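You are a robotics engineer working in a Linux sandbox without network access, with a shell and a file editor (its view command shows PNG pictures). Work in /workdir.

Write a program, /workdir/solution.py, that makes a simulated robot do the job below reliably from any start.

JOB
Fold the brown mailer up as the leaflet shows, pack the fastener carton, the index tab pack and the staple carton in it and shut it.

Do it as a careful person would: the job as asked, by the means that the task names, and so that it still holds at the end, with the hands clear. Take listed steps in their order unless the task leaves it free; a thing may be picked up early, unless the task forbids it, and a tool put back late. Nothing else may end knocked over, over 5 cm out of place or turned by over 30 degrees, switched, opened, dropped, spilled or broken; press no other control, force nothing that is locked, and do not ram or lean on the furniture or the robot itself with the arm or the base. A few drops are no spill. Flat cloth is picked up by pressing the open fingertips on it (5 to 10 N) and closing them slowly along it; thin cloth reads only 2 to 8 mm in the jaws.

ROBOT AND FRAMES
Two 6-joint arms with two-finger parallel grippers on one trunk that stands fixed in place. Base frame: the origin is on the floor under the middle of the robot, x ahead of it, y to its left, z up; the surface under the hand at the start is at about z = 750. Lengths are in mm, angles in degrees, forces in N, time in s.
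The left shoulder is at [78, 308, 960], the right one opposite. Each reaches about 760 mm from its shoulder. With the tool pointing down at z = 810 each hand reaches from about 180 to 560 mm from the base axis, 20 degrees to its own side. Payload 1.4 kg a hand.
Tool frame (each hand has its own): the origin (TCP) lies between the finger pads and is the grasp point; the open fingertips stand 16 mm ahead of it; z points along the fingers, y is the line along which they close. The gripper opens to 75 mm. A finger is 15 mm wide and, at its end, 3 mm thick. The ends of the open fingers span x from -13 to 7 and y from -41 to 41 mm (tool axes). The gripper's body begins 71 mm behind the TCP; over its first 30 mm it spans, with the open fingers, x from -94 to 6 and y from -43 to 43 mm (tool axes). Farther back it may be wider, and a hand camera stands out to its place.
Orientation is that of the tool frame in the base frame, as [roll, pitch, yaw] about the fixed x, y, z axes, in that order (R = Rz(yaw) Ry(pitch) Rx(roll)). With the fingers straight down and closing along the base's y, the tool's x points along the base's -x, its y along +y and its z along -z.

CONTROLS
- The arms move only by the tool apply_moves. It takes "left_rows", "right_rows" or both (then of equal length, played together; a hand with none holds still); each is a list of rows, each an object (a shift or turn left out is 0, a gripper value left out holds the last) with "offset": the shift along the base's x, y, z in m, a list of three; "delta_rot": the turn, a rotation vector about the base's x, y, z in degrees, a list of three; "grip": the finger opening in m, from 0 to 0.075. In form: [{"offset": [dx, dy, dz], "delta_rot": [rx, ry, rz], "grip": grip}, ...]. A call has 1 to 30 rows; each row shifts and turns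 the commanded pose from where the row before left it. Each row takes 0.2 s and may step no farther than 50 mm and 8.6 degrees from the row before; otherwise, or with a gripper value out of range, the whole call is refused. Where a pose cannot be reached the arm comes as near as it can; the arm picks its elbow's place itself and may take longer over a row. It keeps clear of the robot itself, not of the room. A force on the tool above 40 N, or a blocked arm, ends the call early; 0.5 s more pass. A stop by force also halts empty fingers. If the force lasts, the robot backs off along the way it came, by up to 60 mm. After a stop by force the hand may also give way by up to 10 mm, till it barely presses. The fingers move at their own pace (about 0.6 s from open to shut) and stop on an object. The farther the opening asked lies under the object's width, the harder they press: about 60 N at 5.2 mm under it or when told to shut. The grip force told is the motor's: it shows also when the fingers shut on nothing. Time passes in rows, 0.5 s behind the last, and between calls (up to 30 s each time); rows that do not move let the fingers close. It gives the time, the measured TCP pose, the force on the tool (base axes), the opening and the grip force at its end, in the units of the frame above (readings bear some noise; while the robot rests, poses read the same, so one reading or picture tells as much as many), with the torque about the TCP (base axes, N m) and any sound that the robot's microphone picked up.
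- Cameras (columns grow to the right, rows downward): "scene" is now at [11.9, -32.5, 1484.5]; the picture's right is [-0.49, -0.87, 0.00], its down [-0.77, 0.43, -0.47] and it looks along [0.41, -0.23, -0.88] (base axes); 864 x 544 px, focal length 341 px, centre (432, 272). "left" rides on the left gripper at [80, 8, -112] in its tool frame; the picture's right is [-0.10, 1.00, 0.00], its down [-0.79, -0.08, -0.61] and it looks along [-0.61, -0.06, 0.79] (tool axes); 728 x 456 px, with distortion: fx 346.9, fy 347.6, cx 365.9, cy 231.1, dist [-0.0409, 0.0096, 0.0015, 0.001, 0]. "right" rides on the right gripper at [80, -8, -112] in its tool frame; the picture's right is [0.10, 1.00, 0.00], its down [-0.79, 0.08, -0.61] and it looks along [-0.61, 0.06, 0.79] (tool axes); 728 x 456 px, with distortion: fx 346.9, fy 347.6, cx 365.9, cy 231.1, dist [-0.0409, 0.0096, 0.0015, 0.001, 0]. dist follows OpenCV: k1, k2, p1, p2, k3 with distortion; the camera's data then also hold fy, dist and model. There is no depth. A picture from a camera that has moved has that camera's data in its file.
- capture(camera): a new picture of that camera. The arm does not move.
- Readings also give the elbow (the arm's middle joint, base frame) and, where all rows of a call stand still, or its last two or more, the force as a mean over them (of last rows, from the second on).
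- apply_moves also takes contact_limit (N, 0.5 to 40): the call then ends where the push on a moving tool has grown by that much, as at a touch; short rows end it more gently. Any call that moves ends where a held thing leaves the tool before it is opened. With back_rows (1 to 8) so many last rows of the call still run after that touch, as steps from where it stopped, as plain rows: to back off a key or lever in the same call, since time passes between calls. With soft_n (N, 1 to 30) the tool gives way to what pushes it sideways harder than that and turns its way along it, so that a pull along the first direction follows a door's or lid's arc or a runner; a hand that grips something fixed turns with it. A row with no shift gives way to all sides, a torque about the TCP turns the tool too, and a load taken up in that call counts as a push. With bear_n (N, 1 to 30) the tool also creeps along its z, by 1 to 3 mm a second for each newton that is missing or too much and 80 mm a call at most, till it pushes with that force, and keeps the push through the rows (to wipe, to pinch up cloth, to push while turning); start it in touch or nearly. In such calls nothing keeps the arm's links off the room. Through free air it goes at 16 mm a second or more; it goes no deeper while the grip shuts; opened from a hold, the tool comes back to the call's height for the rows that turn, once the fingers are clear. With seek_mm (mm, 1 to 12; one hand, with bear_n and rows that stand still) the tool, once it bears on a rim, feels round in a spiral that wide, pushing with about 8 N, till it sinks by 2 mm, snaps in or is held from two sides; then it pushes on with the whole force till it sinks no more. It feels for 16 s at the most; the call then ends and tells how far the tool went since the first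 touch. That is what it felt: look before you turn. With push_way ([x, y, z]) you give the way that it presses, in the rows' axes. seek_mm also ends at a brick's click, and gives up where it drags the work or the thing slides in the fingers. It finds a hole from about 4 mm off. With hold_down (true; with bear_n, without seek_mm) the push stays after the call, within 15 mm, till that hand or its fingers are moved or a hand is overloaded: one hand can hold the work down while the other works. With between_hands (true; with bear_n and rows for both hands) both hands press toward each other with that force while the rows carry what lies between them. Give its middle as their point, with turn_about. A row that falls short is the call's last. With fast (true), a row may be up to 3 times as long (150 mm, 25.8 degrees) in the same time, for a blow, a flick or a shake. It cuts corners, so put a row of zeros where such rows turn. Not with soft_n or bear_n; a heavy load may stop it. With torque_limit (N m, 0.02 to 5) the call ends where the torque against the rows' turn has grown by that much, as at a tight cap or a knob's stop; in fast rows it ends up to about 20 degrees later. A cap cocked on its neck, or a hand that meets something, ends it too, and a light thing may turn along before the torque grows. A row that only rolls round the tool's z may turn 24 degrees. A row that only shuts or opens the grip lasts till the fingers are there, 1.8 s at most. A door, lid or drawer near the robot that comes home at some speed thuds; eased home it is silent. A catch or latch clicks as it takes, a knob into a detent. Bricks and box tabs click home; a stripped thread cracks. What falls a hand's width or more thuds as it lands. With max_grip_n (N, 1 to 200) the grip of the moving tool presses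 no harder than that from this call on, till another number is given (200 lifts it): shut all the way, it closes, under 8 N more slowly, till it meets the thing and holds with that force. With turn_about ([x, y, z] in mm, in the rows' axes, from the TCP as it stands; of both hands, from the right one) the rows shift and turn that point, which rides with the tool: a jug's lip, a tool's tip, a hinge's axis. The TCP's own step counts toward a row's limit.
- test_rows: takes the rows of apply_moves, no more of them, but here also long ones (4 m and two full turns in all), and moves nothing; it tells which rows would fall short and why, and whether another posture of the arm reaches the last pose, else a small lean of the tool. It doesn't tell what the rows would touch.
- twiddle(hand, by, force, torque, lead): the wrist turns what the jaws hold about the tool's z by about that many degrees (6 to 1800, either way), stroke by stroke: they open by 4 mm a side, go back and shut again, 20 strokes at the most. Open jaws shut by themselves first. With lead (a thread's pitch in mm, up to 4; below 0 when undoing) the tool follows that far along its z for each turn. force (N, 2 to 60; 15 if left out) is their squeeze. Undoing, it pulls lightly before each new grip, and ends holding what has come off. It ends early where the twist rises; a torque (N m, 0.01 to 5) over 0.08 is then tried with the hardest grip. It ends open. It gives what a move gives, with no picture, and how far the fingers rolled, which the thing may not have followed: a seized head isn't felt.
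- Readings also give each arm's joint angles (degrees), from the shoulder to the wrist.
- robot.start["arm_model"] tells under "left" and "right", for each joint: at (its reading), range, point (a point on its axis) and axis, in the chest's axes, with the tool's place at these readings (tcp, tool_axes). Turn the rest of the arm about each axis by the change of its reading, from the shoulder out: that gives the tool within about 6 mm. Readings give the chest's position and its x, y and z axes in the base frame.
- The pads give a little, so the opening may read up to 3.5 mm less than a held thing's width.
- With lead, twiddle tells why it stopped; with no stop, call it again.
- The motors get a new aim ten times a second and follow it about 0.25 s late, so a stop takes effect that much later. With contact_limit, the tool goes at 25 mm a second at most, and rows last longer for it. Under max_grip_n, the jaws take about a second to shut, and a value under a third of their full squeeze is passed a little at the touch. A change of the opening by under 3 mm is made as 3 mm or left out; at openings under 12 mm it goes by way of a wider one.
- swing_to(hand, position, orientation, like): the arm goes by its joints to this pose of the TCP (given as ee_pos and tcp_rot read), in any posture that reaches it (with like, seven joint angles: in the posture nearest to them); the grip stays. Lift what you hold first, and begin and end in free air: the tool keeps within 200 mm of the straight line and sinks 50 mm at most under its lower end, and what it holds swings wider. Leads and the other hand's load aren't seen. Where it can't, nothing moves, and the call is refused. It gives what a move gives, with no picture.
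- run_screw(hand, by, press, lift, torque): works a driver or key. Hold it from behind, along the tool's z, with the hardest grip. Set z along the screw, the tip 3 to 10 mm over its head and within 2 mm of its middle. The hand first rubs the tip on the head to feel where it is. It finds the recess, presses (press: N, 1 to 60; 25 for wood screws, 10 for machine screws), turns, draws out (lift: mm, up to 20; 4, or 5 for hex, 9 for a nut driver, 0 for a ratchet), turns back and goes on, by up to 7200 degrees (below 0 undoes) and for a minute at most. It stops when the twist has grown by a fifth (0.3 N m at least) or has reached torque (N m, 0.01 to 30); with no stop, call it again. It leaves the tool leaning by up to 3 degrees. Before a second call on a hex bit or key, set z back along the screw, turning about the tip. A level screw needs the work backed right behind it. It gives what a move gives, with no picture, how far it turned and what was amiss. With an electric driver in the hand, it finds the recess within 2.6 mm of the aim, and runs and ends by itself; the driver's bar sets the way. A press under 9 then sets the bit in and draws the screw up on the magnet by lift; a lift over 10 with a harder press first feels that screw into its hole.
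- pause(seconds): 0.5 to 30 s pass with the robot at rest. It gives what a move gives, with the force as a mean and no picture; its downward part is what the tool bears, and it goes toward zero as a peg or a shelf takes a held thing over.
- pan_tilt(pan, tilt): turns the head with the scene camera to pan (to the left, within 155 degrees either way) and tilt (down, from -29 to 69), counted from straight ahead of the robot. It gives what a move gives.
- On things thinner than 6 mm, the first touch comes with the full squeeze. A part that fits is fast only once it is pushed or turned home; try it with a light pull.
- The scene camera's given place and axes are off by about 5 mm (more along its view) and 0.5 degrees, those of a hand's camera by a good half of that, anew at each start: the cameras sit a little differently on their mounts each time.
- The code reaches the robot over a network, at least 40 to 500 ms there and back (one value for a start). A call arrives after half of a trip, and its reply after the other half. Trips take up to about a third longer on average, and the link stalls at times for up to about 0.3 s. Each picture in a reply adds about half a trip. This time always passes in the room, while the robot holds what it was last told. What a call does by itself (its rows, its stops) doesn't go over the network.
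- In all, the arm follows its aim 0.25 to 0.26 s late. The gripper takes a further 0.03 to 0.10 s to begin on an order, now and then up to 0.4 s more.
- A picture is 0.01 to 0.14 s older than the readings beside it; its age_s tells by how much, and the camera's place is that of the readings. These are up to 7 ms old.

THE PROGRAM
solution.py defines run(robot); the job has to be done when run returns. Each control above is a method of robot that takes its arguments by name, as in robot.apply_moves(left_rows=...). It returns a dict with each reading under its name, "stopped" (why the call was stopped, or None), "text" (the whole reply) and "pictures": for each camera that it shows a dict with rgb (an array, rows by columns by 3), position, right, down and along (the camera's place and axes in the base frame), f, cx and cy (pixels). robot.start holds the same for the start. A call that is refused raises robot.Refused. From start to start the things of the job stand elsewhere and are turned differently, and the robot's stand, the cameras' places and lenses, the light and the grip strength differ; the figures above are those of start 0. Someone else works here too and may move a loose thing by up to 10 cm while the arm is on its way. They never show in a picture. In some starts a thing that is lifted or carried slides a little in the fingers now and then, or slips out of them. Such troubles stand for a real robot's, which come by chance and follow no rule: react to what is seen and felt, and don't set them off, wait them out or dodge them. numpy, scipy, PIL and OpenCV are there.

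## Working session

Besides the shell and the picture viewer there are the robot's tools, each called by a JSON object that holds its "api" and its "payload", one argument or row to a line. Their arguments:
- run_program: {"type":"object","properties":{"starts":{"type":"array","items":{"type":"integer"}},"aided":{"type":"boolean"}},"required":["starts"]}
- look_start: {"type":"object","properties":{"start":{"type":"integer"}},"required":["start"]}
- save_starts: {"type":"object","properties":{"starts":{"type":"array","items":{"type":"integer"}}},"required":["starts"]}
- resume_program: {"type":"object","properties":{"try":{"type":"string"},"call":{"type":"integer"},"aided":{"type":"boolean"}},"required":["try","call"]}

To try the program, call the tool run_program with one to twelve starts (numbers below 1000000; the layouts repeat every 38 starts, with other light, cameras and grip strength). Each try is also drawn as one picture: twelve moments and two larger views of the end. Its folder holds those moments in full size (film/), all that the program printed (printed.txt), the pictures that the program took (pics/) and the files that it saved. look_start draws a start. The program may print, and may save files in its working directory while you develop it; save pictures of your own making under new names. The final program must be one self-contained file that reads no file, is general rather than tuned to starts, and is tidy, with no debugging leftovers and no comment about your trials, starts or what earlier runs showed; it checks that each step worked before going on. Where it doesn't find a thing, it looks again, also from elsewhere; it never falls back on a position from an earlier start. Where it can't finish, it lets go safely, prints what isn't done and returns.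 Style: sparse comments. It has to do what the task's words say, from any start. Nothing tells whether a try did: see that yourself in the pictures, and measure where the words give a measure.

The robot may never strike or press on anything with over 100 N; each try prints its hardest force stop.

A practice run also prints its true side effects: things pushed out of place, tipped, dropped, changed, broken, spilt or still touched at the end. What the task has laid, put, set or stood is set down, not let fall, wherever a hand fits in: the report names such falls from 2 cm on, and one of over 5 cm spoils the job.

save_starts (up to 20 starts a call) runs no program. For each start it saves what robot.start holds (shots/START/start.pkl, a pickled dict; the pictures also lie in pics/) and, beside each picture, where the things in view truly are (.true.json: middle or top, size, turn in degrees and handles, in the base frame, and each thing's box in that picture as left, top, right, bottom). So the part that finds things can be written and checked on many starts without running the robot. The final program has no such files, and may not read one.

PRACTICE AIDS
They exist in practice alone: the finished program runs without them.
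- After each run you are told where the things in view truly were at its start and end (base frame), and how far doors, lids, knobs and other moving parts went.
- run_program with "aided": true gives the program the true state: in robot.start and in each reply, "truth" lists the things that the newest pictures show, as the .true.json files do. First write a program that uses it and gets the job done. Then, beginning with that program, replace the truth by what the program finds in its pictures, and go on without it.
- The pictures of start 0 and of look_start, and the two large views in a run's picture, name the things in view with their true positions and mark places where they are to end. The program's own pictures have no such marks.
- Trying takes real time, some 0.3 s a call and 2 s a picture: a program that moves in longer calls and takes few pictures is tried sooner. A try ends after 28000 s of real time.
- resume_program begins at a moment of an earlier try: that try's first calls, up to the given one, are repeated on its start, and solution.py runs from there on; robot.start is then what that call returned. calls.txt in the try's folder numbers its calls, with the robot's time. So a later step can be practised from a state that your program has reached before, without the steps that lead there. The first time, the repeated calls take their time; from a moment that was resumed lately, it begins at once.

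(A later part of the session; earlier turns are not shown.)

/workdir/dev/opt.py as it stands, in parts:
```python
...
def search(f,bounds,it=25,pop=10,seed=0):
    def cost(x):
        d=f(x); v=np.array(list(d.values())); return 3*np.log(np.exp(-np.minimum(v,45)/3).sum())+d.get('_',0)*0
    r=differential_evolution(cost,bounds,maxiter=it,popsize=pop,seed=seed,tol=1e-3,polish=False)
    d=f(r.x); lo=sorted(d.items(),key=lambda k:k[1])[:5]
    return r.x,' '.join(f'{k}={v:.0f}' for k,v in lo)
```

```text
truly, parts that move: brown mailer left front ear turns from 90 (shut) to 0 (open) degrees: -0 at the start, -54.9 to 165.6 on the way, 89.5 at the end; brown mailer front wall turns from 90 (shut) to 0 (open) degrees: 0 at the start, 0 to 154 on the way, 89.3 at the end; brown mailer left outer wall turns from 90 (shut) to 0 (open) degrees: -0 at the start, -1.4 to 90.4 on the way, 89.6 at the end; brown mailer left wall top turns from 90 (shut) to 0 (open) degrees: 0 at the start, -0.1 to 97.8 on the way, 86.6 at the end; brown mailer left inner wall turns from 90 (shut) to 0 (open) degrees: 0 at the start, 0 to 103.8 on the way, 92.8 at the end; brown mailer left back ear turns from 90 (shut) to 0 (open) degrees: 0 at the start, -0.2 to 156.9 on the way, 89.5 at the end; brown mailer right front ear turns from 90 (shut) to 0 (open) degrees: -0 at the start, -49.5 to 161.7 on the way, 89.5 at the end; brown mailer back wall turns from 90 (shut) to 0 (open) degrees: -0 at the start, -0 to 92.4 on the way, 91.1 at the end

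start 55: the program ran to its end; ended at 968 s after 489 calls; force stops 0; side effects: none; picture: runs/061_start55/film.png
truly, at the start (base frame, mm): brown mailer middle [425.0, -97.0, 751.0], turned -70.0 degrees; fastener carton middle [340.0, 290.0, 766.0], turned -93.0 degrees; brown mailer inside top [428.0, -96.0, 753.0], turned -70.0 degrees; index tab pack middle [425.0, 290.0, 766.0], turned -90.0 degrees; staple carton middle [510.0, 290.0, 766.0], turned -87.0 degrees; brown mailer left front ear middle [300.0, -20.0, 751.0], turned to -0.0 degrees (shut 90.0, open 0.0); brown mailer front wall middle [339.0, -129.0, 751.0], turned to 0.0 degrees (shut 90.0, open 0.0); brown mailer left outer wall middle [381.0, 23.0, 751.0], turned to -0.0 degrees (shut 90.0, open 0.0); brown mailer left wall top middle [368.0, 59.0, 751.0], turned to 0.0 degrees (shut 90.0, open 0.0); brown mailer left inner wall middle [355.0, 94.0, 751.0], turned to 0.0 degrees (shut 90.0, open 0.0); goods board middle [425.0, 290.0, 754.0], turned -90.0 degrees; brown mailer right front ear middle [379.0, -237.0, 751.0], turned to -0.0 degrees (shut 90.0, open 0.0); brown mailer left back ear middle [470.0, 43.0, 751.0], turned to 0.0 degrees (shut 90.0, open 0.0); brown mailer back wall middle [511.0, -65.0, 751.0], turned to -0.0 degrees (shut 90.0, open 0.0); brown mailer right outer wall middle [469.0, -217.0, 751.0], turned to -0.0 degrees (shut 90.0, open 0.0); brown mailer right wall top middle [482.0, -253.0, 751.0], turned to 0.0 degrees (shut 90.0, open 0.0)
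truly, at the end (base frame, mm): brown mailer middle [405.0, -105.0, 751.0], turned -85.0 degrees; index tab pack middle [407.0, -108.0, 778.0], turned -85.0 degrees; staple carton middle [407.0, -107.0, 794.0], turned -83.0 degrees; goods board middle [425.0, 290.0, 754.0], turned -90.0 degrees; brown mailer right wall top middle [414.0, -195.0, 821.0], turned to 89.1 degrees (shut 90.0, open 0.0); brown mailer right front ear middle [382.0, -198.0, 785.0], turned to 89.5 degrees (shut 90.0, open 0.0); cleaning drawer middle [364.0, -500.0, 637.0], slid to 0.0 (shut 0.0, open 270.0); brown mailer right outer wall middle [414.0, -198.0, 786.0], turned to 89.6 degrees (shut 90.0, open 0.0); brown mailer right inner wall middle [414.0, -191.0, 787.0], turned to 90.3 degrees (shut 90.0, open 0.0); brown mailer right lid wing middle [414.0, -183.0, 793.0], turned to 97.4 degrees (shut 90.0, open 0.0); brown mailer right back ear middle [445.0, -192.0, 784.0], turned to 89.5 degrees (shut 90.0, open 0.0); stationery drawer middle [364.0, 300.0, 637.0], slid to 0.0 (shut 0.0, open 270.0); brown mailer front wall middle [348.0, -111.0, 786.0], turned to 89.3 degrees (shut 90.0, open 0.0); brown mailer tuck flap middle [351.0, -110.0, 785.0], turned to 88.4 degrees (shut 90.0, open 0.0); brown mailer lid middle [406.0, -105.0, 818.0], turned to 91.3 degrees (shut 90.0, open 0.0); dusting cloth middle [633.0, -568.0, 833.0], its own corners [[761.0, -551.0, 825.0], [750.0, -537.0, 830.0], [752.0, -534.0, 836.0], [752.0, -560.0, 841.0]], 27% lying open
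truly, parts that move: brown mailer left front ear turns from 90 (shut) to 0 (open) degrees: -0 at the start, -58.6 to 161.7 on the way, 89.8 at the end; brown mailer front wall turns from 90 (shut) to 0 (open) degrees: 0 at the start, 0 to 155.1 on the way, 89.3 at the end; brown mailer left outer wall turns from 90 (shut) to 0 (open) degrees: -0 at the start, -1.3 to 90.4 on the way, 89.6 at the end; brown mailer left wall top turns from 90 (shut) to 0 (open) degrees: 0 at the start, -0.1 to 98.2 on the way, 83.4 at the end; brown mailer left inner wall turns from 90 (shut) to 0 (open) degrees: 0 at the start, 0 to 109.7 on the way, 96 at the end; brown mailer right front ear turns from 90 (shut) to 0 (open) degrees: -0 at the start, -53 to 160.2 on the way, 89.5 at the end; brown mailer left back ear turns from 90 (shut) to 0 (open) degrees: 0 at the start, -0.4 to 156.4 on the way, 89.5 at the end; brown mailer back wall turns from 90 (shut) to 0 (open) degrees: -0 at the start, -0 to 92.4 on the way, 91.1 at the end

start 56: the program ran to its end; ended at 770 s after 314 calls; force stops 0; side effects: none; picture: runs/061_start56/film.png
truly, at the start (base frame, mm): brown mailer middle [275.0, -172.0, 751.0], turned -97.0 degrees; fastener carton middle [290.0, 190.0, 766.0], turned -93.0 degrees; brown mailer inside top [279.0, -173.0, 753.0], turned -97.0 degrees; index tab pack middle [375.0, 190.0, 766.0], turned -90.0 degrees; staple carton middle [460.0, 190.0, 766.0], turned -87.0 degrees; brown mailer back wall middle [367.0, -184.0, 751.0], turned to -0.0 degrees (shut 90.0, open 0.0); brown mailer left outer wall middle [292.0, -45.0, 751.0], turned to -0.0 degrees (shut 90.0, open 0.0); brown mailer left back ear middle [380.0,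 -69.0, 751.0], turned to 0.0 degrees (shut 90.0, open 0.0); brown mailer left wall top middle [297.0, -8.0, 751.0], turned to 0.0 degrees (shut 90.0, open 0.0); brown mailer front wall middle [184.0, -160.0, 751.0], turned to 0.0 degrees (shut 90.0, open 0.0); brown mailer left front ear middle [200.0, -46.0, 751.0], turned to -0.0 degrees (shut 90.0, open 0.0); brown mailer left inner wall middle [301.0, 29.0, 751.0], turned to 0.0 degrees (shut 90.0, open 0.0); brown mailer lid middle [456.0, -196.0, 751.0], turned to -0.0 degrees (shut 90.0, open 0.0); brown mailer left lid wing middle [470.0, -89.0, 751.0], turned to 0.0 degrees (shut 90.0, open 0.0); brown mailer right back ear middle [350.0, -298.0, 751.0], turned to 0.0 degrees (shut 90.0, open 0.0); brown mailer right outer wall middle [259.0, -299.0, 751.0], turned to -0.0 degrees (shut 90.0, open 0.0)
truly, at the end (base frame, mm): brown mailer middle [340.0, -341.0, 789.0], turned -88.0 degrees; fastener carton middle [290.0, 190.0, 766.0], turned -93.0 degrees; index tab pack middle [375.0, 190.0, 766.0], turned -90.0 degrees; staple carton middle [460.0, 190.0, 766.0], turned -87.0 degrees; brown mailer right front ear middle [339.0, -436.0, 839.0], turned to 78.0 degrees (shut 90.0, open 0.0); brown mailer front wall middle [316.0, -342.0, 854.0], turned to 84.7 degrees (shut 90.0, open 0.0); brown mailer right outer wall middle [344.0, -469.0, 789.0], turned to 0.3 degrees (shut 90.0, open 0.0); brown mailer right wall top middle [346.0, -507.0, 790.0], turned to -0.1 degrees (shut 90.0, open 0.0); brown mailer right inner wall middle [347.0, -544.0, 790.0], turned to 0.1 degrees (shut 90.0, open 0.0); brown mailer left front ear middle [334.0, -254.0, 838.0], turned to 96.7 degrees (shut 90.0, open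 0.0); brown mailer right back ear middle [420.0, -426.0, 778.0], turned to 96.0 degrees (shut 90.0, open 0.0); brown mailer back wall middle [419.0, -339.0, 752.0], turned to 40.4 degrees (shut 90.0, open 0.0); brown mailer left outer wall middle [354.0, -224.0, 808.0], turned to 47.9 degrees (shut 90.0, open 0.0); brown mailer left inner wall middle [396.0, -207.0, 858.0], turned to 6.4 degrees (shut 90.0, open 0.0); brown mailer left wall top middle [372.0, -201.0, 830.0], turned to 46.9 degrees (shut 90.0, open 0.0); brown mailer left back ear middle [415.0, -250.0, 777.0], turned to 92.6 degrees (shut 90.0, open 0.0)
truly, parts that move: brown mailer back wall turns from 90 (shut) to 0 (open) degrees: -0 at the start, -0 to 91.7 on the way, 40.4 at the end; brown mailer left outer wall turns from 90 (shut) to 0 (open) degrees: -0 at the start, -1.2 to 89.3 on the way, 47.9 at the end; brown mailer left back ear turns from 90 (shut) to 0 (open) degrees: 0 at the start, -0.4 to 155.6 on the way, 92.6 at the end; brown mailer left wall top turns from 90 (shut) to 0 (open) degrees: 0 at the start, 0 to 86 on the way, 46.9 at the end; brown mailer front wall turns from 90 (shut) to 0 (open) degrees: 0 at the start, 0 to 154.4 on the way, 84.7 at the end; brown mailer left front ear turns from 90 (shut) to 0 (open) degrees: -0 at the start, -56 to 162.8 on the way, 96.7 at the end; brown mailer left inner wall turns from 90 (shut) to 0 (open) degrees: 0 at the start, 0 to 18.6 on the way, 6.4 at the end; brown mailer lid turns from 90 (shut) to 0 (open) degrees: -0 at the start, -2.2 to 0.2 on the way, -0 at the end

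start 57: the program ran to its end; ended at 807 s after 356 calls; force stops 0; side effects: none; picture: runs/061_start57/film.png
truly, at the start (base frame, mm): brown mailer middle [448.0, -173.0, 751.0], turned -96.0 degrees; fastener carton middle [390.0, 190.0, 766.0], turned -93.0 degrees; brown mailer inside top [452.0, -173.0, 753.0], turned -96.0 degrees; index tab pack middle [475.0, 190.0, 766.0], turned -90.0 degrees; staple carton middle [560.0, 190.0, 766.0], turned -87.0 degrees; brown mailer front wall middle [357.0, -162.0, 751.0], turned to 0.0 degrees (shut 90.0, open 0.0); brown mailer left front ear middle [371.0, -48.0, 751.0], turned to -0.0 degrees (shut 90.0, open 0.0); brown mailer right front ear middle [345.0, -277.0, 751.0], turned to -0.0 degrees (shut 90.0, open 0.0); brown mailer left outer wall middle [462.0, -46.0, 751.0], turned to -0.0 degrees (shut 90.0, open 0.0); brown mailer right outer wall middle [434.0, -300.0, 751.0], turned to -0.0 degrees (shut 90.0, open 0.0); brown mailer left wall top middle [466.0, -8.0, 751.0], turned to 0.0 degrees (shut 90.0, open 0.0); brown mailer right wall top middle [429.0, -338.0, 751.0], turned to 0.0 degrees (shut 90.0, open 0.0); brown mailer left inner wall middle [471.0, 29.0, 751.0], turned to 0.0 degrees (shut 90.0, open 0.0); brown mailer back wall middle [539.0, -183.0, 751.0], turned to -0.0 degrees (shut 90.0, open 0.0); brown mailer right inner wall middle [425.0, -375.0, 751.0], turned to 0.0 degrees (shut 90.0, open 0.0); brown mailer left back ear middle [551.0, -68.0, 751.0], turned to 0.0 degrees (shut 90.0, open 0.0)
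truly, at the end (base frame, mm): brown mailer middle [349.0, -350.0, 789.0], turned -96.0 degrees; fastener carton middle [390.0, 190.0, 766.0], turned -93.0 degrees; index tab pack middle [475.0, 190.0, 766.0], turned -90.0 degrees; staple carton middle [560.0, 190.0, 766.0], turned -87.0 degrees; brown mailer right front ear middle [336.0, -444.0, 840.0], turned to 79.7 degrees (shut 90.0, open 0.0); brown mailer front wall middle [325.0, -348.0, 855.0], turned to 83.6 degrees (shut 90.0, open 0.0); brown mailer right outer wall middle [336.0, -478.0, 790.0], turned to 0.6 degrees (shut 90.0, open 0.0); brown mailer right wall top middle [333.0, -515.0, 790.0], turned to -0.1 degrees (shut 90.0, open 0.0); brown mailer right inner wall middle [329.0, -552.0, 791.0], turned to 0.1 degrees (shut 90.0, open 0.0); brown mailer right back ear middle [416.0, -447.0, 778.0], turned to 91.5 degrees (shut 90.0, open 0.0); brown mailer left front ear middle [354.0, -260.0, 839.0], turned to 90.6 degrees (shut 90.0, open 0.0); brown mailer back wall middle [427.0, -358.0, 752.0], turned to 40.8 degrees (shut 90.0, open 0.0); brown mailer left outer wall middle [367.0, -224.0, 795.0], turned to 13.4 degrees (shut 90.0, open 0.0); brown mailer left inner wall middle [396.0, -209.0, 827.0], turned to 60.4 degrees (shut 90.0, open 0.0); brown mailer left back ear middle [434.0, -269.0, 777.0], turned to 90.7 degrees (shut 90.0, open 0.0); brown mailer left wall top middle [377.0, -190.0, 803.0], turned to 48.4 degrees (shut 90.0, open 0.0)
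truly, parts that move: brown mailer front wall turns from 90 (shut) to 0 (open) degrees: 0 at the start, 0 to 154.6 on the way, 83.6 at the end; brown mailer left front ear turns from 90 (shut) to 0 (open) degrees: -0 at the start, -56.7 to 158 on the way, 90.6 at the end; brown mailer right front ear turns from 90 (shut) to 0 (open) degrees: -0 at the start, -52.2 to 162.3 on the way, 79.7 at the end; brown mailer left outer wall turns from 90 (shut) to 0 (open) degrees: -0 at the start, -1.4 to 89.9 on the way, 13.4 at the end; brown mailer right outer wall turns from 90 (shut) to 0 (open) degrees: -0 at the start, -0 to 4.3 on the way, 0.6 at the end; brown mailer left wall top turns from 90 (shut) to 0 (open) degrees: 0 at the start, -0.1 to 97.8 on the way, 48.4 at the end; brown mailer right wall top turns from 90 (shut) to 0 (open) degrees: 0 at the start, -0.1 to 0 on the way, -0.1 at the end; brown mailer left inner wall turns from 90 (shut) to 0 (open) degrees: 0 at the start, 0 to 109.8 on the way, 60.4 at the end

start 58: the program ran to its end; ended at 1036 s after 493 calls; force stops 0; side effects: none; picture: runs/061_start58/film.png
truly, at the start (base frame, mm): brown mailer middle [400.0, -264.0, 751.0], turned -89.0 degrees; fastener carton middle [358.0, 103.0, 766.0], turned -94.0 degrees; brown mailer inside top [404.0, -264.0, 753.0], turned -89.0 degrees; index tab pack middle [443.0, 102.0, 766.0], turned -90.0 degrees; staple carton middle [528.0, 101.0, 766.0], turned -87.0 degrees; brown mailer front wall middle [309.0, -265.0, 751.0], turned to 0.0 degrees (shut 90.0, open 0.0); brown mailer left front ear middle [307.0, -150.0, 751.0], turned to -0.0 degrees (shut 90.0, open 0.0); brown mailer left outer wall middle [398.0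, -136.0, 751.0], turned to -0.0 degrees (shut 90.0, open 0.0); goods board middle [443.0, 102.0, 754.0], turned -90.0 degrees; brown mailer left wall top middle [397.0, -98.0, 751.0], turned to 0.0 degrees (shut 90.0, open 0.0); brown mailer back wall middle [492.0, -262.0, 751.0], turned to -0.0 degrees (shut 90.0, open 0.0); brown mailer left inner wall middle [396.0, -61.0, 751.0], turned to 0.0 degrees (shut 90.0, open 0.0); brown mailer left back ear middle [489.0, -146.0, 751.0], turned to 0.0 degrees (shut 90.0, open 0.0); brown mailer right front ear middle [312.0, -381.0, 751.0], turned to -0.0 degrees (shut 90.0, open 0.0); brown mailer right outer wall middle [403.0, -392.0, 751.0], turned to -0.0 degrees (shut 90.0, open 0.0); brown mailer right wall top middle [404.0, -429.0, 751.0], turned to 0.0 degrees (shut 90.0, open 0.0)
truly, at the end (base frame, mm): brown mailer middle [420.0, -104.0, 751.0], turned -83.0 degrees; index tab pack middle [425.0, -114.0, 778.0], turned -83.0 degrees; staple carton middle [421.0, -113.0, 794.0], turned -83.0 degrees; brown mailer right front ear middle [399.0, -197.0, 785.0], turned to 89.5 degrees (shut 90.0, open 0.0); brown mailer right wall top middle [431.0, -194.0, 821.0], turned to 87.9 degrees (shut 90.0, open 0.0); brown mailer right outer wall middle [431.0, -197.0, 786.0], turned to 89.6 degrees (shut 90.0, open 0.0); brown mailer right inner wall middle [430.0, -190.0, 787.0], turned to 91.5 degrees (shut 90.0, open 0.0); brown mailer right lid wing middle [431.0, -182.0, 793.0], turned to 96.9 degrees (shut 90.0, open 0.0); brown mailer right back ear middle [462.0, -190.0, 784.0], turned to 89.5 degrees (shut 90.0, open 0.0); brown mailer front wall middle [363.0, -111.0, 786.0], turned to 89.3 degrees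 (shut 90.0, open 0.0); brown mailer tuck flap middle [366.0, -110.0, 785.0], turned to 88.4 degrees (shut 90.0, open 0.0); brown mailer lid middle [421.0, -104.0, 818.0], turned to 91.3 degrees (shut 90.0, open 0.0); cleaning drawer middle [363.0, -700.0, 637.0], slid to 0.0 (shut 0.0, open 270.0); brown mailer back wall middle [477.0, -97.0, 786.0], turned to 91.1 degrees (shut 90.0, open 0.0); goods board middle [443.0, 102.0, 754.0], turned -90.0 degrees
truly, parts that move: brown mailer front wall turns from 90 (shut) to 0 (open) degrees: 0 at the start, -0.1 to 154.9 on the way, 89.3 at the end; brown mailer left front ear turns from 90 (shut) to 0 (open) degrees: -0 at the start, -57.7 to 161.2 on the way, 89.8 at the end; brown mailer left outer wall turns from 90 (shut) to 0 (open) degrees: -0 at the start, -1.7 to 90.4 on the way, 89.6 at the end; brown mailer left wall top turns from 90 (shut) to 0 (open) degrees: 0 at the start, -0.4 to 97.9 on the way, 82.9 at the end; brown mailer back wall turns from 90 (shut) to 0 (open) degrees: -0 at the start, -0 to 92.4 on the way, 91.1 at the end; brown mailer left inner wall turns from 90 (shut) to 0 (open) degrees: 0 at the start, -0.3 to 103.1 on the way, 96.4 at the end; brown mailer left back ear turns from 90 (shut) to 0 (open) degrees: 0 at the start, -0.2 to 155.5 on the way, 89.5 at the end; brown mailer right front ear turns from 90 (shut) to 0 (open) degrees: -0 at the start, -53 to 159.8 on the way, 89.5 at the end

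start 59: the program ran to its end; ended at 1181 s after 604 calls; force stops 0; side effects: none; picture: runs/061_start59/film.png
truly, at the start (base frame, mm): brown mailer middle [420.0, -163.0, 751.0], turned -122.0 degrees; fastener carton middle [390.0, 240.0, 766.0], turned -93.0 degrees; brown mailer inside top [423.0, -165.0, 753.0], turned -122.0 degrees; index tab pack middle [475.0, 240.0, 766.0], turned -90.0 degrees; staple carton middle [560.0, 240.0, 766.0], turned -87.0 degrees; brown mailer front wall middle [342.0, -114.0, 751.0], turned to 0.0 degrees (shut 90.0, open 0.0); brown mailer left front ear middle [404.0, -17.0, 751.0], turned to -0.0 degrees (shut 90.0, open 0.0); brown mailer right front ear middle [282.0, -213.0, 751.0], turned to -0.0 degrees (shut 90.0, open 0.0); brown mailer left outer wall middle [488.0, -54.0, 751.0], turned to -0.0 degrees (shut 90.0, open 0.0); brown mailer right outer wall middle [352.0, -271.0, 751.0], turned to -0.0 degrees (shut 90.0, open 0.0); brown mailer left wall top middle [508.0, -22.0, 751.0], turned to 0.0 degrees (shut 90.0, open 0.0); brown mailer right wall top middle [332.0, -303.0, 751.0], turned to 0.0 degrees (shut 90.0, open 0.0); brown mailer back wall middle [498.0, -212.0, 751.0], turned to -0.0 degrees (shut 90.0, open 0.0); brown mailer left inner wall middle [528.0, 9.0, 751.0], turned to 0.0 degrees (shut 90.0, open 0.0); brown mailer left back ear middle [558.0, -113.0, 751.0], turned to 0.0 degrees (shut 90.0, open 0.0); brown mailer right inner wall middle [312.0, -335.0, 751.0], turned to 0.0 degrees (shut 90.0, open 0.0)
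truly, at the end (base frame, mm): brown mailer middle [394.0, -106.0, 751.0], turned -107.0 degrees; fastener carton middle [399.0, -105.0, 761.0], turned -107.0 degrees; brown mailer inside top [398.0, -107.0, 753.0], turned -107.0 degrees; index tab pack middle [395.0, -110.0, 778.0], turned -106.0 degrees; staple carton middle [394.0, -113.0, 794.0], turned -106.0 degrees; brown mailer right lid wing middle [402.0, -190.0, 876.0], turned to 98.5 degrees (shut 90.0, open 0.0); brown mailer right wall top middle [368.0, -192.0, 821.0], turned to 88.2 degrees (shut 90.0, open 0.0); brown mailer right outer wall middle [367.0, -196.0, 786.0], turned to 89.6 degrees (shut 90.0, open 0.0); brown mailer right front ear middle [337.0, -183.0, 785.0], turned to 89.5 degrees (shut 90.0, open 0.0); brown mailer right inner wall middle [369.0, -189.0, 787.0], turned to 91.2 degrees (shut 90.0, open 0.0); brown mailer right back ear middle [399.0, -202.0, 785.0], turned to 89.5 degrees (shut 90.0, open 0.0); goods board middle [475.0, 240.0, 754.0], turned -90.0 degrees; cleaning drawer middle [413.0, -550.0, 637.0], slid to 0.0 (shut 0.0, open 270.0); brown mailer tuck flap middle [448.0, -122.0, 963.0], turned to 0.1 degrees (shut 90.0, open 0.0); brown mailer lid middle [449.0, -122.0, 876.0], turned to 1.2 degrees (shut 90.0, open 0.0); brown mailer front wall middle [338.0, -89.0, 786.0], turned to 89.0 degrees (shut 90.0, open 0.0)
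truly, parts that move: brown mailer front wall turns from 90 (shut) to 0 (open) degrees: 0 at the start, 0 to 154.5 on the way, 89 at the end; brown mailer left front ear turns from 90 (shut) to 0 (open) degrees: -0 at the start, -56.5 to 160.2 on the way, 89.8 at the end; brown mailer right front ear turns from 90 (shut) to 0 (open) degrees: -0 at the start, -51.7 to 164.5 on the way, 89.5 at the end; brown mailer left outer wall turns from 90 (shut) to 0 (open) degrees: -0 at the start, -1.3 to 90.4 on the way, 89.6 at the end; brown mailer right outer wall turns from 90 (shut) to 0 (open) degrees: -0 at the start, -0 to 90.4 on the way, 89.6 at the end; brown mailer left wall top turns from 90 (shut) to 0 (open) degrees: 0 at the start, -0.2 to 97.8 on the way, 82.7 at the end; brown mailer right wall top turns from 90 (shut) to 0 (open) degrees: 0 at the start, -0.1 to 97.9 on the way, 88.2 at the end; brown mailer back wall turns from 90 (shut) to 0 (open) degrees: -0 at the start, -0 to 92.4 on the way, 89.4 at the end

start 60: the program ran to its end; ended at 963 s after 466 calls; force stops 0; side effects: none; picture: runs/061_start60/film.png
truly, at the start (base frame, mm): brown mailer middle [388.0, -265.0, 751.0], turned -48.0 degrees; fastener carton middle [337.0, 100.0, 766.0], turned -93.0 degrees; brown mailer inside top [391.0, -263.0, 753.0], turned -48.0 degrees; index tab pack middle [422.0, 100.0, 766.0], turned -90.0 degrees; staple carton middle [507.0, 101.0, 766.0], turned -86.0 degrees; brown mailer front wall middle [320.0, -327.0, 751.0], turned to 0.0 degrees (shut 90.0, open 0.0); brown mailer back wall middle [456.0, -204.0, 751.0], turned to -0.0 degrees (shut 90.0, open 0.0); brown mailer left outer wall middle [302.0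, -170.0, 751.0], turned to -0.0 degrees (shut 90.0, open 0.0); brown mailer left front ear middle [243.0, -240.0, 751.0], turned to -0.0 degrees (shut 90.0, open 0.0); brown mailer left back ear middle [378.0, -119.0, 751.0], turned to 0.0 degrees (shut 90.0, open 0.0); brown mailer left wall top middle [277.0, -142.0, 751.0], turned to 0.0 degrees (shut 90.0, open 0.0); brown mailer right outer wall middle [473.0, -361.0, 751.0], turned to -0.0 degrees (shut 90.0, open 0.0); brown mailer right front ear middle [398.0, -412.0, 751.0], turned to -0.0 degrees (shut 90.0, open 0.0); brown mailer right back ear middle [532.0, -291.0, 751.0], turned to 0.0 degrees (shut 90.0, open 0.0); brown mailer left inner wall middle [252.0, -114.0, 751.0], turned to 0.0 degrees (shut 90.0, open 0.0); brown mailer right wall top middle [499.0, -389.0, 751.0], turned to 0.0 degrees (shut 90.0, open 0.0)
truly, at the end (base frame, mm): brown mailer middle [409.0, -104.0, 751.0], turned -106.0 degrees; fastener carton middle [412.0, -102.0, 761.0], turned -105.0 degrees; brown mailer inside top [413.0, -105.0, 753.0], turned -106.0 degrees; index tab pack middle [411.0, -108.0, 778.0], turned -106.0 degrees; staple carton middle [410.0, -104.0, 794.0], turned -105.0 degrees; brown mailer right lid wing middle [421.0, -188.0, 877.0], turned to 99.3 degrees (shut 90.0, open 0.0); brown mailer right wall top middle [384.0, -191.0, 821.0], turned to 87.6 degrees (shut 90.0, open 0.0); brown mailer right outer wall middle [383.0, -194.0, 786.0], turned to 89.6 degrees (shut 90.0, open 0.0); brown mailer right front ear middle [353.0, -182.0, 785.0], turned to 89.5 degrees (shut 90.0, open 0.0); brown mailer right inner wall middle [385.0, -187.0, 787.0], turned to 91.8 degrees (shut 90.0, open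 0.0); brown mailer right back ear middle [415.0, -200.0, 785.0], turned to 89.5 degrees (shut 90.0, open 0.0); brown mailer tuck flap middle [470.0, -122.0, 963.0], turned to -0.0 degrees (shut 90.0, open 0.0); brown mailer lid middle [467.0, -121.0, 876.0], turned to -1.5 degrees (shut 90.0, open 0.0); brown mailer front wall middle [354.0, -88.0, 786.0], turned to 89.2 degrees (shut 90.0, open 0.0); cleaning drawer middle [363.0, -700.0, 637.0], slid to 0.0 (shut 0.0, open 270.0); brown mailer back wall middle [465.0, -120.0, 786.0], turned to 89.4 degrees (shut 90.0, open 0.0)
truly, parts that move: brown mailer front wall turns from 90 (shut) to 0 (open) degrees: 0 at the start, 0 to 154.2 on the way, 89.2 at the end; brown mailer back wall turns from 90 (shut) to 0 (open) degrees: -0 at the start, -0 to 92.3 on the way, 89.4 at the end; brown mailer left outer wall turns from 90 (shut) to 0 (open) degrees: -0 at the start, -0.5 to 90.4 on the way, 89.6 at the end; brown mailer left front ear turns from 90 (shut) to 0 (open) degrees: -0 at the start, -55.3 to 163.2 on the way, 89.9 at the end; brown mailer left back ear turns from 90 (shut) to 0 (open) degrees: 0 at the start, -0.1 to 160 on the way, 89.5 at the end; brown mailer left wall top turns from 90 (shut) to 0 (open) degrees: 0 at the start, 0 to 97.9 on the way, 84.7 at the end; brown mailer right outer wall turns from 90 (shut) to 0 (open) degrees: -0 at the start, -0 to 90.5 on the way, 89.6 at the end; brown mailer right front ear turns from 90 (shut) to 0 (open) degrees: -0 at the start, -50.9 to 161.5 on the way, 89.5 at the end

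start 61: the program ran to its end; ended at 704 s after 296 calls; force stops 0; side effects: mailer right back ear is still touched; picture: runs/061_start61/film.png
truly, at the start (base frame, mm): brown mailer middle [453.0, -165.0, 751.0], turned -87.0 degrees; fastener carton middle [395.0, 196.0, 766.0], turned -95.0 degrees; brown mailer inside top [457.0, -164.0, 753.0], turned -87.0 degrees; index tab pack middle [480.0, 194.0, 766.0], turned -91.0 degrees; staple carton middle [565.0, 192.0, 766.0], turned -88.0 degrees; brown mailer left front ear middle [356.0, -54.0, 751.0], turned to -0.0 degrees (shut 90.0, open 0.0); brown mailer front wall middle [362.0, -170.0, 751.0], turned to 0.0 degrees (shut 90.0, open 0.0); brown mailer left outer wall middle [446.0, -37.0, 751.0], turned to -0.0 degrees (shut 90.0, open 0.0); brown mailer left wall top middle [444.0, 1.0, 751.0], turned to 0.0 degrees (shut 90.0, open 0.0); brown mailer left inner wall middle [442.0, 38.0, 751.0], turned to 0.0 degrees (shut 90.0, open 0.0); brown mailer right front ear middle [369.0, -285.0, 751.0], turned to -0.0 degrees (shut 90.0, open 0.0); brown mailer left back ear middle [537.0, -44.0, 751.0], turned to 0.0 degrees (shut 90.0, open 0.0); brown mailer right outer wall middle [460.0, -292.0, 751.0], turned to -0.0 degrees (shut 90.0, open 0.0); brown mailer back wall middle [545.0, -159.0, 751.0], turned to -0.0 degrees (shut 90.0, open 0.0); brown mailer right wall top middle [462.0, -330.0, 751.0], turned to 0.0 degrees (shut 90.0, open 0.0); goods board middle [480.0, 194.0, 754.0], turned -91.0 degrees
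truly, at the end (base frame, mm): brown mailer middle [271.0, -370.0, 839.0], turned -169.0 degrees; fastener carton middle [395.0, 196.0, 766.0], turned -95.0 degrees; brown mailer inside top [273.0, -373.0, 840.0], turned -169.0 degrees; index tab pack middle [480.0, 194.0, 766.0], turned -91.0 degrees; staple carton middle [565.0, 192.0, 766.0], turned -88.0 degrees; brown mailer right back ear middle [249.0, -449.0, 950.0], turned to 24.2 degrees (shut 90.0, open 0.0); brown mailer right lid wing middle [302.0, -524.0, 968.0], turned to -0.0 degrees (shut 90.0, open 0.0); brown mailer right outer wall middle [202.0, -383.0, 946.0], turned to 0.0 degrees (shut 90.0, open 0.0); brown mailer right wall top middle [182.0, -387.0, 978.0], turned to -0.0 degrees (shut 90.0, open 0.0); brown mailer right front ear middle [245.0, -341.0, 933.0], turned to 91.0 degrees (shut 90.0, open 0.0); brown mailer back wall middle [306.0, -447.0, 852.0], turned to 45.6 degrees (shut 90.0, open 0.0); brown mailer right inner wall middle [162.0, -391.0, 1009.0], turned to 0.1 degrees (shut 90.0, open 0.0); brown mailer lid middle [360.0, -513.0, 878.0], turned to -19.2 degrees (shut 90.0, open 0.0); brown mailer front wall middle [288.0, -306.0, 858.0], turned to 86.4 degrees (shut 90.0, open 0.0); brown mailer left back ear middle [365.0, -416.0, 785.0], turned to 88.3 degrees (shut 90.0, open 0.0); brown mailer tuck flap middle [405.0, -583.0, 898.0], turned to 0.1 degrees (shut 90.0, open 0.0)
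truly, parts that move: brown mailer left front ear turns from 90 (shut) to 0 (open) degrees: -0 at the start, -58.6 to 159.9 on the way, 89.6 at the end; brown mailer front wall turns from 90 (shut) to 0 (open) degrees: 0 at the start, 0 to 155.2 on the way, 86.4 at the end; brown mailer left outer wall turns from 90 (shut) to 0 (open) degrees: -0 at the start, -1.7 to 90.4 on the way, 51.6 at the end; brown mailer left wall top turns from 90 (shut) to 0 (open) degrees: 0 at the start, -0.3 to 91 on the way, 46.9 at the end; brown mailer left inner wall turns from 90 (shut) to 0 (open) degrees: 0 at the start, -0.2 to 109.8 on the way, 63.1 at the end; brown mailer right front ear turns from 90 (shut) to 0 (open) degrees: -0 at the start, -54 to 161.8 on the way, 91 at the end; brown mailer left back ear turns from 90 (shut) to 0 (open) degrees: 0 at the start, 0 to 157.8 on the way, 88.3 at the end; brown mailer right outer wall turns from 90 (shut) to 0 (open) degrees: -0 at the start, -0.1 to 4.4 on the way, 0 at the end

start 62: the program ran to its end; ended at 1216 s after 578 calls; force stops 0; side effects: none; picture: runs/061_start62/film.png
truly, at the start (base frame, mm): brown mailer middle [407.0, -216.0, 751.0], turned -95.0 degrees; fastener carton middle [370.0, 152.0, 766.0], turned -93.0 degrees; brown mailer inside top [411.0, -217.0, 753.0], turned -95.0 degrees; index tab pack middle [455.0, 152.0, 766.0], turned -90.0 degrees; staple carton middle [540.0, 153.0, 766.0], turned -86.0 degrees; brown mailer left front ear middle [327.0, -93.0, 751.0], turned to -0.0 degrees (shut 90.0, open 0.0); brown mailer front wall middle [315.0, -208.0, 751.0], turned to 0.0 degrees (shut 90.0, open 0.0); brown mailer left outer wall middle [418.0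, -89.0, 751.0], turned to -0.0 degrees (shut 90.0, open 0.0); brown mailer left wall top middle [421.0, -51.0, 751.0], turned to 0.0 degrees (shut 90.0, open 0.0); brown mailer left inner wall middle [425.0, -14.0, 751.0], turned to 0.0 degrees (shut 90.0, open 0.0); brown mailer right front ear middle [306.0, -323.0, 751.0], turned to -0.0 degrees (shut 90.0, open 0.0); brown mailer left back ear middle [507.0, -109.0, 751.0], turned to 0.0 degrees (shut 90.0, open 0.0); brown mailer back wall middle [498.0, -224.0, 751.0], turned to -0.0 degrees (shut 90.0, open 0.0); brown mailer right outer wall middle [395.0, -344.0, 751.0], turned to -0.0 degrees (shut 90.0, open 0.0); brown mailer right wall top middle [392.0, -381.0, 751.0], turned to 0.0 degrees (shut 90.0, open 0.0); brown mailer right back ear middle [487.0, -339.0, 751.0], turned to 0.0 degrees (shut 90.0, open 0.0)
truly, at the end (base frame, mm): brown mailer middle [411.0, -103.0, 751.0], turned -83.0 degrees; fastener carton middle [413.0, -105.0, 761.0], turned -83.0 degrees; index tab pack middle [417.0, -104.0, 778.0], turned -83.0 degrees; staple carton middle [415.0, -106.0, 794.0], turned -83.0 degrees; brown mailer right front ear middle [389.0, -197.0, 785.0], turned to 89.5 degrees (shut 90.0, open 0.0); brown mailer right wall top middle [421.0, -193.0, 821.0], turned to 87.8 degrees (shut 90.0, open 0.0); brown mailer right outer wall middle [422.0, -196.0, 786.0], turned to 89.6 degrees (shut 90.0, open 0.0); brown mailer right inner wall middle [421.0, -189.0, 787.0], turned to 91.6 degrees (shut 90.0, open 0.0); brown mailer right lid wing middle [421.0, -180.0, 793.0], turned to 99.8 degrees (shut 90.0, open 0.0); brown mailer right back ear middle [452.0, -189.0, 784.0], turned to 89.5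 degrees (shut 90.0, open 0.0); brown mailer front wall middle [353.0, -110.0, 786.0], turned to 89.3 degrees (shut 90.0, open 0.0); brown mailer tuck flap middle [356.0, -110.0, 785.0], turned to 88.4 degrees (shut 90.0, open 0.0); brown mailer lid middle [411.0, -103.0, 818.0], turned to 91.3 degrees (shut 90.0, open 0.0); goods board middle [455.0, 152.0, 754.0], turned -90.0 degrees; cleaning drawer middle [413.0, -650.0, 637.0], slid to 0.0 (shut 0.0, open 270.0); brown mailer back wall middle [467.0, -97.0, 786.0], turned to 91.1 degrees (shut 90.0, open 0.0)
truly, parts that move: brown mailer left front ear turns from 90 (shut) to 0 (open) degrees: -0 at the start, -57.5 to 161.5 on the way, 89.7 at the end; brown mailer front wall turns from 90 (shut) to 0 (open) degrees: 0 at the start, -0.7 to 154.8 on the way, 89.3 at the end; brown mailer left outer wall turns from 90 (shut) to 0 (open) degrees: -0 at the start, -1.6 to 90.4 on the way, 89.6 at the end; brown mailer left wall top turns from 90 (shut) to 0 (open) degrees: 0 at the start, -0.1 to 98.1 on the way, 83 at the end; brown mailer left inner wall turns from 90 (shut) to 0 (open) degrees: 0 at the start, 0 to 101.3 on the way, 96.4 at the end; brown mailer right front ear turns from 90 (shut) to 0 (open) degrees: -0 at the start, -52.4 to 154.1 on the way, 89.5 at the end; brown mailer left back ear turns from 90 (shut) to 0 (open) degrees: 0 at the start, -0.6 to 156.5 on the way, 89.5 at the end; brown mailer back wall turns from 90 (shut) to 0 (open) degrees: -0 at the start, -0 to 92.2 on the way, 91.1 at the end

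start 63: the program ran to its end; ended at 1113 s after 590 calls; force stops 0; side effects: none; picture: runs/061_start63/film.png
truly, at the start (base frame, mm): brown mailer middle [360.0, -171.0, 751.0], turned -106.0 degrees; fastener carton middle [313.0, 197.0, 766.0], turned -93.0 degrees; brown mailer inside top [364.0, -172.0, 753.0], turned -106.0 degrees; index tab pack middle [398.0, 197.0, 766.0], turned -90.0 degrees; staple carton middle [483.0, 197.0, 766.0], turned -87.0 degrees; goods board middle [398.0, 197.0, 754.0], turned -90.0 degrees; brown mailer front wall middle [272.0, -146.0, 751.0], turned to 0.0 degrees (shut 90.0, open 0.0); brown mailer left inner wall middle [416.0, 24.0, 751.0], turned to 0.0 degrees (shut 90.0, open 0.0); brown mailer left front ear middle [305.0, -35.0, 751.0], turned to -0.0 degrees (shut 90.0, open 0.0); brown mailer left wall top middle [406.0, -12.0, 751.0], turned to 0.0 degrees (shut 90.0, open 0.0); brown mailer left outer wall middle [395.0, -48.0, 751.0], turned to -0.0 degrees (shut 90.0, open 0.0); brown mailer right front ear middle [241.0, -257.0, 751.0], turned to -0.0 degrees (shut 90.0, open 0.0); stationery drawer middle [364.0, 200.0, 637.0], slid to 0.0 (shut 0.0, open 270.0); brown mailer right outer wall middle [324.0, -294.0, 751.0], turned to -0.0 degrees (shut 90.0, open 0.0); brown mailer back wall middle [448.0, -196.0, 751.0], turned to -0.0 degrees (shut 90.0, open 0.0); brown mailer left back ear middle [479.0, -85.0, 751.0], turned to 0.0 degrees (shut 90.0, open 0.0)
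truly, at the end (base frame, mm): brown mailer middle [394.0, -92.0, 751.0], turned -81.0 degrees; fastener carton middle [393.0, -94.0, 761.0], turned -82.0 degrees; index tab pack middle [397.0, -96.0, 778.0], turned -81.0 degrees; staple carton middle [391.0, -100.0, 794.0], turned -81.0 degrees; brown mailer right front ear middle [376.0, -186.0, 785.0], turned to 89.5 degrees (shut 90.0, open 0.0); brown mailer right wall top middle [407.0, -181.0, 820.0], turned to 93.7 degrees (shut 90.0, open 0.0); goods board middle [398.0, 197.0, 754.0], turned -90.0 degrees; brown mailer right outer wall middle [408.0, -184.0, 786.0], turned to 89.6 degrees (shut 90.0, open 0.0); brown mailer right inner wall middle [407.0, -177.0, 786.0], turned to 85.6 degrees (shut 90.0, open 0.0); brown mailer right lid wing middle [407.0, -169.0, 793.0], turned to 99.4 degrees (shut 90.0, open 0.0); cleaning drawer middle [363.0, -600.0, 637.0], slid to 0.0 (shut 0.0, open 270.0); brown mailer right back ear middle [438.0, -176.0, 784.0], turned to 89.5 degrees (shut 90.0, open 0.0); brown mailer front wall middle [336.0, -101.0, 786.0], turned to 89.3 degrees (shut 90.0, open 0.0); brown mailer tuck flap middle [339.0, -100.0, 785.0], turned to 88.4 degrees (shut 90.0, open 0.0); brown mailer lid middle [394.0, -92.0, 818.0], turned to 91.3 degrees (shut 90.0, open 0.0); stationery drawer middle [364.0, 200.0, 637.0], slid to 0.0 (shut 0.0, open 270.0)
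truly, parts that move: brown mailer front wall turns from 90 (shut) to 0 (open) degrees: 0 at the start, 0 to 154.1 on the way, 89.3 at the end; brown mailer left inner wall turns from 90 (shut) to 0 (open) degrees: 0 at the start, 0 to 108.9 on the way, 96.8 at the end; brown mailer left front ear turns from 90 (shut) to 0 (open) degrees: -0 at the start, -55.2 to 165.3 on the way, 89.6 at the end; brown mailer left wall top turns from 90 (shut) to 0 (open) degrees: 0 at the start, -0.1 to 97.8 on the way, 82.5 at the end; brown mailer left outer wall turns from 90 (shut) to 0 (open) degrees: -0 at the start, -1.2 to 90.4 on the way, 89.6 at the end; brown mailer right front ear turns from 90 (shut) to 0 (open) degrees: -0 at the start, -50.4 to 161.4 on the way, 89.5 at the end; stationery drawer slides from 0 (shut) to 270 (open) mm: 0 at the start, 0 to 0 on the way, 0 at the end; brown mailer right outer wall turns from 90 (shut) to 0 (open) degrees: -0 at the start, -0 to 90.4 on the way, 89.6 at the end
```

```bash
cd /workdir; for s in $(seq 52 63); do echo "== $s"; grep -E "^Trouble|^TB|^Not done|^The mailer" runs/061_start$s/out.txt | cut -c1-170; done
```

```text
== 52
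TB place_blank:184 < wrapped:65
Trouble with laying the blank out: the blank does not follow the fingers.
TB check:215 < crease_back_ear:477 < <lambda>:890 < wrapped:65
Trouble with the left back ear: the left back ear is not folded far enough.
TB roll_side:567 < fold_left_side:588 < wrapped:65
Trouble with the back wall and the left side: the left wall is not between the fingers.
TB play:55 < move:114 < pinch:261 < hold_blank:315 < fold_left_side:585 < wrapped:65
Trouble with the back wall and the left side: the left arm cannot reach [ 405. -192.  851.] (joints [ 51.  76.   9.  65.  65. -36.]).
TB play:55 < move:114 < pinch:261 < hold_blank:315 < fold_left_side:585 < wrapped:65
Trouble with the back wall and the left side: the left arm cannot reach [ 403. -187.  844.] (joints [ 51.  77.   5.  71.  62. -37.]).
TB pinch:266 < hold_blank:315 < fold_left_side:585 < wrapped:65
Trouble with the back wall and the left side: the front is not between the fingers.
Not done: the back wall and the left side, the right side, packing the fastener carton, packing the index tab pack, packing the staple carton, the right wing, the tuck fl
== 53
TB check:215 < crease_front_ear:451 < <lambda>:891 < wrapped:65
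Trouble with the left front ear: the left front ear is not folded far enough.
TB check:215 < crease_wing:768 < <lambda>:897 < wrapped:65
Trouble with the right wing: the right wing is not folded far enough.
TB check:215 < crease_wing:768 < <lambda>:897 < wrapped:65
Trouble with the right wing: the right wing is not folded far enough.
TB check:215 < crease_wing:768 < <lambda>:897 < wrapped:65
Trouble with the right wing: the right wing is not folded far enough.
TB check:215 < crease_wing:768 < <lambda>:897 < wrapped:65
Trouble with the right wing: the right wing is not folded far enough.
Not done: the right wing, the tuck flap, the left wing, shutting the lid.
== 54
TB check:215 < crease_front_ear:451 < <lambda>:892 < wrapped:65
Trouble with the right front ear: the right front ear is not folded far enough.
TB check:215 < crease_wing:768 < <lambda>:897 < wrapped:65
Trouble with the right wing: the right wing is not folded far enough.
TB check:215 < crease_wing:768 < <lambda>:897 < wrapped:65
Trouble with the right wing: the right wing is not folded far enough.
TB check:215 < crease_wing:768 < <lambda>:897 < wrapped:65
Trouble with the right wing: the right wing is not folded far enough.
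The mailer is folded, packed and shut.
== 55
The mailer is folded, packed and shut.
== 56
TB check:215 < crease_back_ear:477 < <lambda>:890 < wrapped:65
Trouble with the left back ear: the left back ear is not folded far enough.
TB check:215 < crease_back_ear:477 < <lambda>:890 < wrapped:65
Trouble with the left back ear: the left back ear is not folded far enough.
TB check:215 < crease_back_ear:477 < <lambda>:890 < wrapped:65
Trouble with the left back ear: the left back ear is not folded far enough.
TB roll_side:567 < fold_left_side:588 < wrapped:65
Trouble with the back wall and the left side: the left wall is not between the fingers.
Trouble with the back wall and the left side: the mailer does not look as it should.
Trouble with the back wall and the left side: the mailer does not look as it should.
Trouble with the back wall and the left side: the mailer does not look as it should.
Not done: the back wall and the left side, the right side, packing the fastener carton, packing the index tab pack, packing the staple carton, the right wing, the tuck fl
== 57
TB send:103 < play:60 < move:114 < roll_side:564 < fold_left_side:588 < wrapped:65
Trouble with the back wall and the left side: stopped in row 7 (left hand): the arm was blocked; the commanded pose is now the measured one.
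TB roll_side:567 < fold_left_side:588 < wrapped:65
Trouble with the back wall and the left side: the left wall is not between the fingers.
TB roll_side:567 < fold_left_side:588 < wrapped:65
Trouble with the back wall and the left side: the left wall is not between the fingers.
Trouble with the back wall and the left side: the mailer does not look as it should.
Not done: the back wall and the left side, the right side, packing the fastener carton, packing the index tab pack, packing the staple carton, the right wing, the tuck fl
== 58
The mailer is folded, packed and shut.
== 59
TB check:215 < crease_front_ear:451 < <lambda>:891 < wrapped:65
Trouble with the left front ear: the left front ear is not folded far enough.
TB check:215 < crease_wing:768 < <lambda>:897 < wrapped:65
Trouble with the right wing: the right wing is not folded far enough.
TB check:215 < crease_wing:768 < <lambda>:897 < wrapped:65
Trouble with the right wing: the right wing is not folded far enough.
TB check:215 < crease_wing:768 < <lambda>:897 < wrapped:65
Trouble with the right wing: the right wing is not folded far enough.
TB check:215 < crease_wing:768 < <lambda>:897 < wrapped:65
Trouble with the right wing: the right wing is not folded far enough.
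Not done: the right wing, the tuck flap, the left wing, shutting the lid.
== 60
TB check:215 < crease_wing:768 < <lambda>:897 < wrapped:65
Trouble with the right wing: the right wing is not folded far enough.
TB check:215 < crease_wing:768 < <lambda>:897 < wrapped:65
Trouble with the right wing: the right wing is not folded far enough.
TB check:215 < crease_wing:768 < <lambda>:897 < wrapped:65
Trouble with the right wing: the right wing is not folded far enough.
TB check:215 < crease_wing:768 < <lambda>:897 < wrapped:65
Trouble with the right wing: the right wing is not folded far enough.
Not done: the right wing, the tuck flap, the left wing, shutting the lid.
== 61
TB send:106 < play:60 < move:114 < roll_side:568 < fold_left_side:588 < wrapped:65
Trouble with the back wall and the left side: a pose was out of reach.
TB send:103 < play:60 < move:114 < ease_back_wall:519 < fold_left_side:587 < wrapped:65
Trouble with the back wall and the left side: stopped in row 2 (right hand): the arm was blocked; the commanded pose is now the measured one.
Trouble with the back wall and the left side: the mailer does not look as it should.
Trouble with the back wall and the left side: the mailer does not look as it should.
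Not done: the back wall and the left side, the right side, packing the fastener carton, packing the index tab pack, packing the staple carton, the right wing, the tuck fl
== 62
TB check:215 < crease_wing:768 < <lambda>:897 < wrapped:65
Trouble with the right wing: the right wing is not folded far enough.
TB check:215 < crease_wing:768 < <lambda>:897 < wrapped:65
Trouble with the right wing: the right wing is not folded far enough.
The mailer is folded, packed and shut.
== 63
TB send:106 < play:60 < move:114 < press:283 < roll_side:574 < fold_right_side:600 < wrapped:65
Trouble with the right side: a pose was out of reach.
TB check:215 < crease_wing:768 < <lambda>:897 < wrapped:65
Trouble with the right wing: the right wing is not folded far enough.
The mailer is folded, packed and shut.
```

```bash
cd /workdir; for s in $(seq 52 63); do echo "== $s"; grep -E "located.*(wing|flap|ear)=" runs/061_start$s/out.txt | grep -v "right back ear=.*right front ear" | grep -v "back=[0-9.]* right back ear" | grep -v "base=" | python3 -c "
import sys,re
m={'left back ear':'lbe','right back ear':'rbe','left front ear':'lfe','right front ear':'rfe','right wing':'rw','left wing':'lw','flap':'T'}
o=[]
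for l in sys.stdin:
    a,b=l.split(': M=') if ': M=' in l else (l,'')
    for k,v in m.items():
        x=re.search(k+r'=([-\d.]+)',a)
        if x:
            t=re.search(r'\b'+v+r'=([-\d.]+)',b); o.append(f'{a.split()[0]} {v} {float(x[1]):.0f}/{t[1] if t else \"?\"} ({a.split()[-1]})')
print(' | '.join(o))
"; done
```

```text
== 52
#216 lbe 71/48.9 (0.66) | #226 lbe 49/? (0.88) | #242 lbe 123/49.2 (0.64) | #259 lfe 96/95.3 (0.64) | #280 rfe 97/95.9 (0.61) | #294 rbe 98/97.3 (0.68)
== 53
#95 lbe 97/95.7 (0.63) | #115 lfe -5/2.7 (0.72) | #125 lfe 82/2.7 (0.37) | #142 lfe 94/93.0 (0.66) | #163 rfe 98/95.2 (0.60) | #177 rbe 96/96.5 (0.65) | #397 rw 85/? (0.38) | #403 rw 86/96.1 (0.63) | #431 rw 85/? (0.37) | #437 rw 86/97.5 (0.59) | #465 rw 85/? (0.36) | #471 rw 86/98.1 (0.60) | #495 rw 85/? (0.36)
== 54
#127 lbe 93/93.4 (0.71) | #147 lfe 98/98.5 (0.67) | #166 rfe -4/? (0.53) | #176 rfe 92/? (0.86) | #193 rfe 98/96.6 (0.59) | #206 rbe 96/96.8 (0.57) | #436 rw 85/? (0.38) | #442 rw 86/97.6 (0.62) | #469 rw 85/? (0.36) | #475 rw 86/98.6 (0.63) | #503 rw 86/? (0.37) | #509 rw 86/99.1 (0.61) | #536 rw 86/? (0.36) | #560 T 62/? (0.41) | #577 lw 97/? (0.40) | #585 T 63/65.8 (0.47) | #619 T 90/88.4 (0.63)
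== 55
#120 lbe 94/93.3 (0.70) | #140 lfe 97/96.0 (0.67) | #161 rfe 100/95.2 (0.61) | #175 rbe 92/92.0 (0.67) | #403 rw 100/? (0.36) | #428 T 58/? (0.42) | #448 lw 97/? (0.44) | #456 T 58/61.6 (0.51) | #489 T 90/88.4 (0.49)
== 56
#112 lbe 70/51.0 (0.70) | #122 lbe 51/? (0.90) | #137 lbe 70/51.0 (0.69) | #147 lbe 51/? (0.89) | #161 lbe 71/51.0 (0.67) | #171 lbe 51/? (0.90) | #187 lbe 90/92.8 (0.70) | #206 lfe 97/96.9 (0.63) | #226 rfe 98/96.2 (0.61) | #240 rbe 96/96.1 (0.66)
== 57
#112 lbe 94/95.0 (0.69) | #132 lfe 94/93.9 (0.67) | #153 rfe 97/96.4 (0.59) | #167 rbe 94/93.0 (0.65)
== 58
#126 lbe 94/92.6 (0.65) | #145 lfe 96/95.9 (0.66) | #166 rfe 96/94.9 (0.59) | #180 rbe 97/96.3 (0.65) | #408 rw 98/? (0.37) | #431 T 59/? (0.40) | #450 lw 97/? (0.44) | #458 T 59/61.6 (0.55) | #493 T 90/88.4 (0.59)
== 59
#130 lbe 93/93.7 (0.70) | #147 lfe 77/95.2 (0.66) | #157 lfe 96/95.2 (0.86) | #174 lfe 95/95.3 (0.68) | #195 rfe 98/97.9 (0.62) | #209 rbe 97/97.5 (0.64) | #503 rw 5/? (0.35) | #509 rw 6/3.8 (0.63) | #535 rw 84/? (0.38) | #541 rw 84/97.5 (0.60) | #566 rw 85/? (0.38) | #572 rw 85/98.5 (0.61) | #599 rw 85/? (0.38)
== 60
#95 lbe 97/95.5 (0.66) | #113 lfe 97/97.1 (0.64) | #134 rfe 97/96.0 (0.60) | #147 rbe 96/95.9 (0.65) | #369 rw 85/? (0.37) | #375 rw 85/99.2 (0.56) | #401 rw 85/? (0.35) | #407 rw 86/99.2 (0.59) | #432 rw 85/? (0.36) | #438 rw 85/99.3 (0.55) | #461 rw 86/? (0.38)
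== 61
#110 lbe 94/94.2 (0.68) | #129 lfe 96/95.1 (0.68) | #150 rfe 97/96.2 (0.60) | #163 rbe 98/97.2 (0.67)
== 62
#137 lbe 94/93.3 (0.69) | #154 lfe 97/96.0 (0.71) | #175 rfe 94/? (0.62) | #188 rbe 92/? (0.68) | #424 rw 1/? (0.36) | #430 rw -2/? (0.56) | #460 rw 83/? (0.36) | #466 rw 84/99.7 (0.62) | #492 rw 102/? (0.38) | #517 T 64/? (0.42) | #537 lw 95/? (0.42) | #545 T 63/65.3 (0.56) | #578 T 90/88.4 (0.60)
== 63
#132 lbe 93/93.8 (0.66) | #149 lfe 98/98.4 (0.65) | #170 rfe 97/95.9 (0.59) | #184 rbe 94/93.9 (0.67) | #469 rw 12/? (0.35) | #475 rw 12/11.0 (0.61) | #503 rw 86/? (0.35) | #527 T 55/? (0.39) | #547 lw 96/? (0.42) | #555 T 56/59.2 (0.52) | #590 T 90/88.4 (0.63)
```

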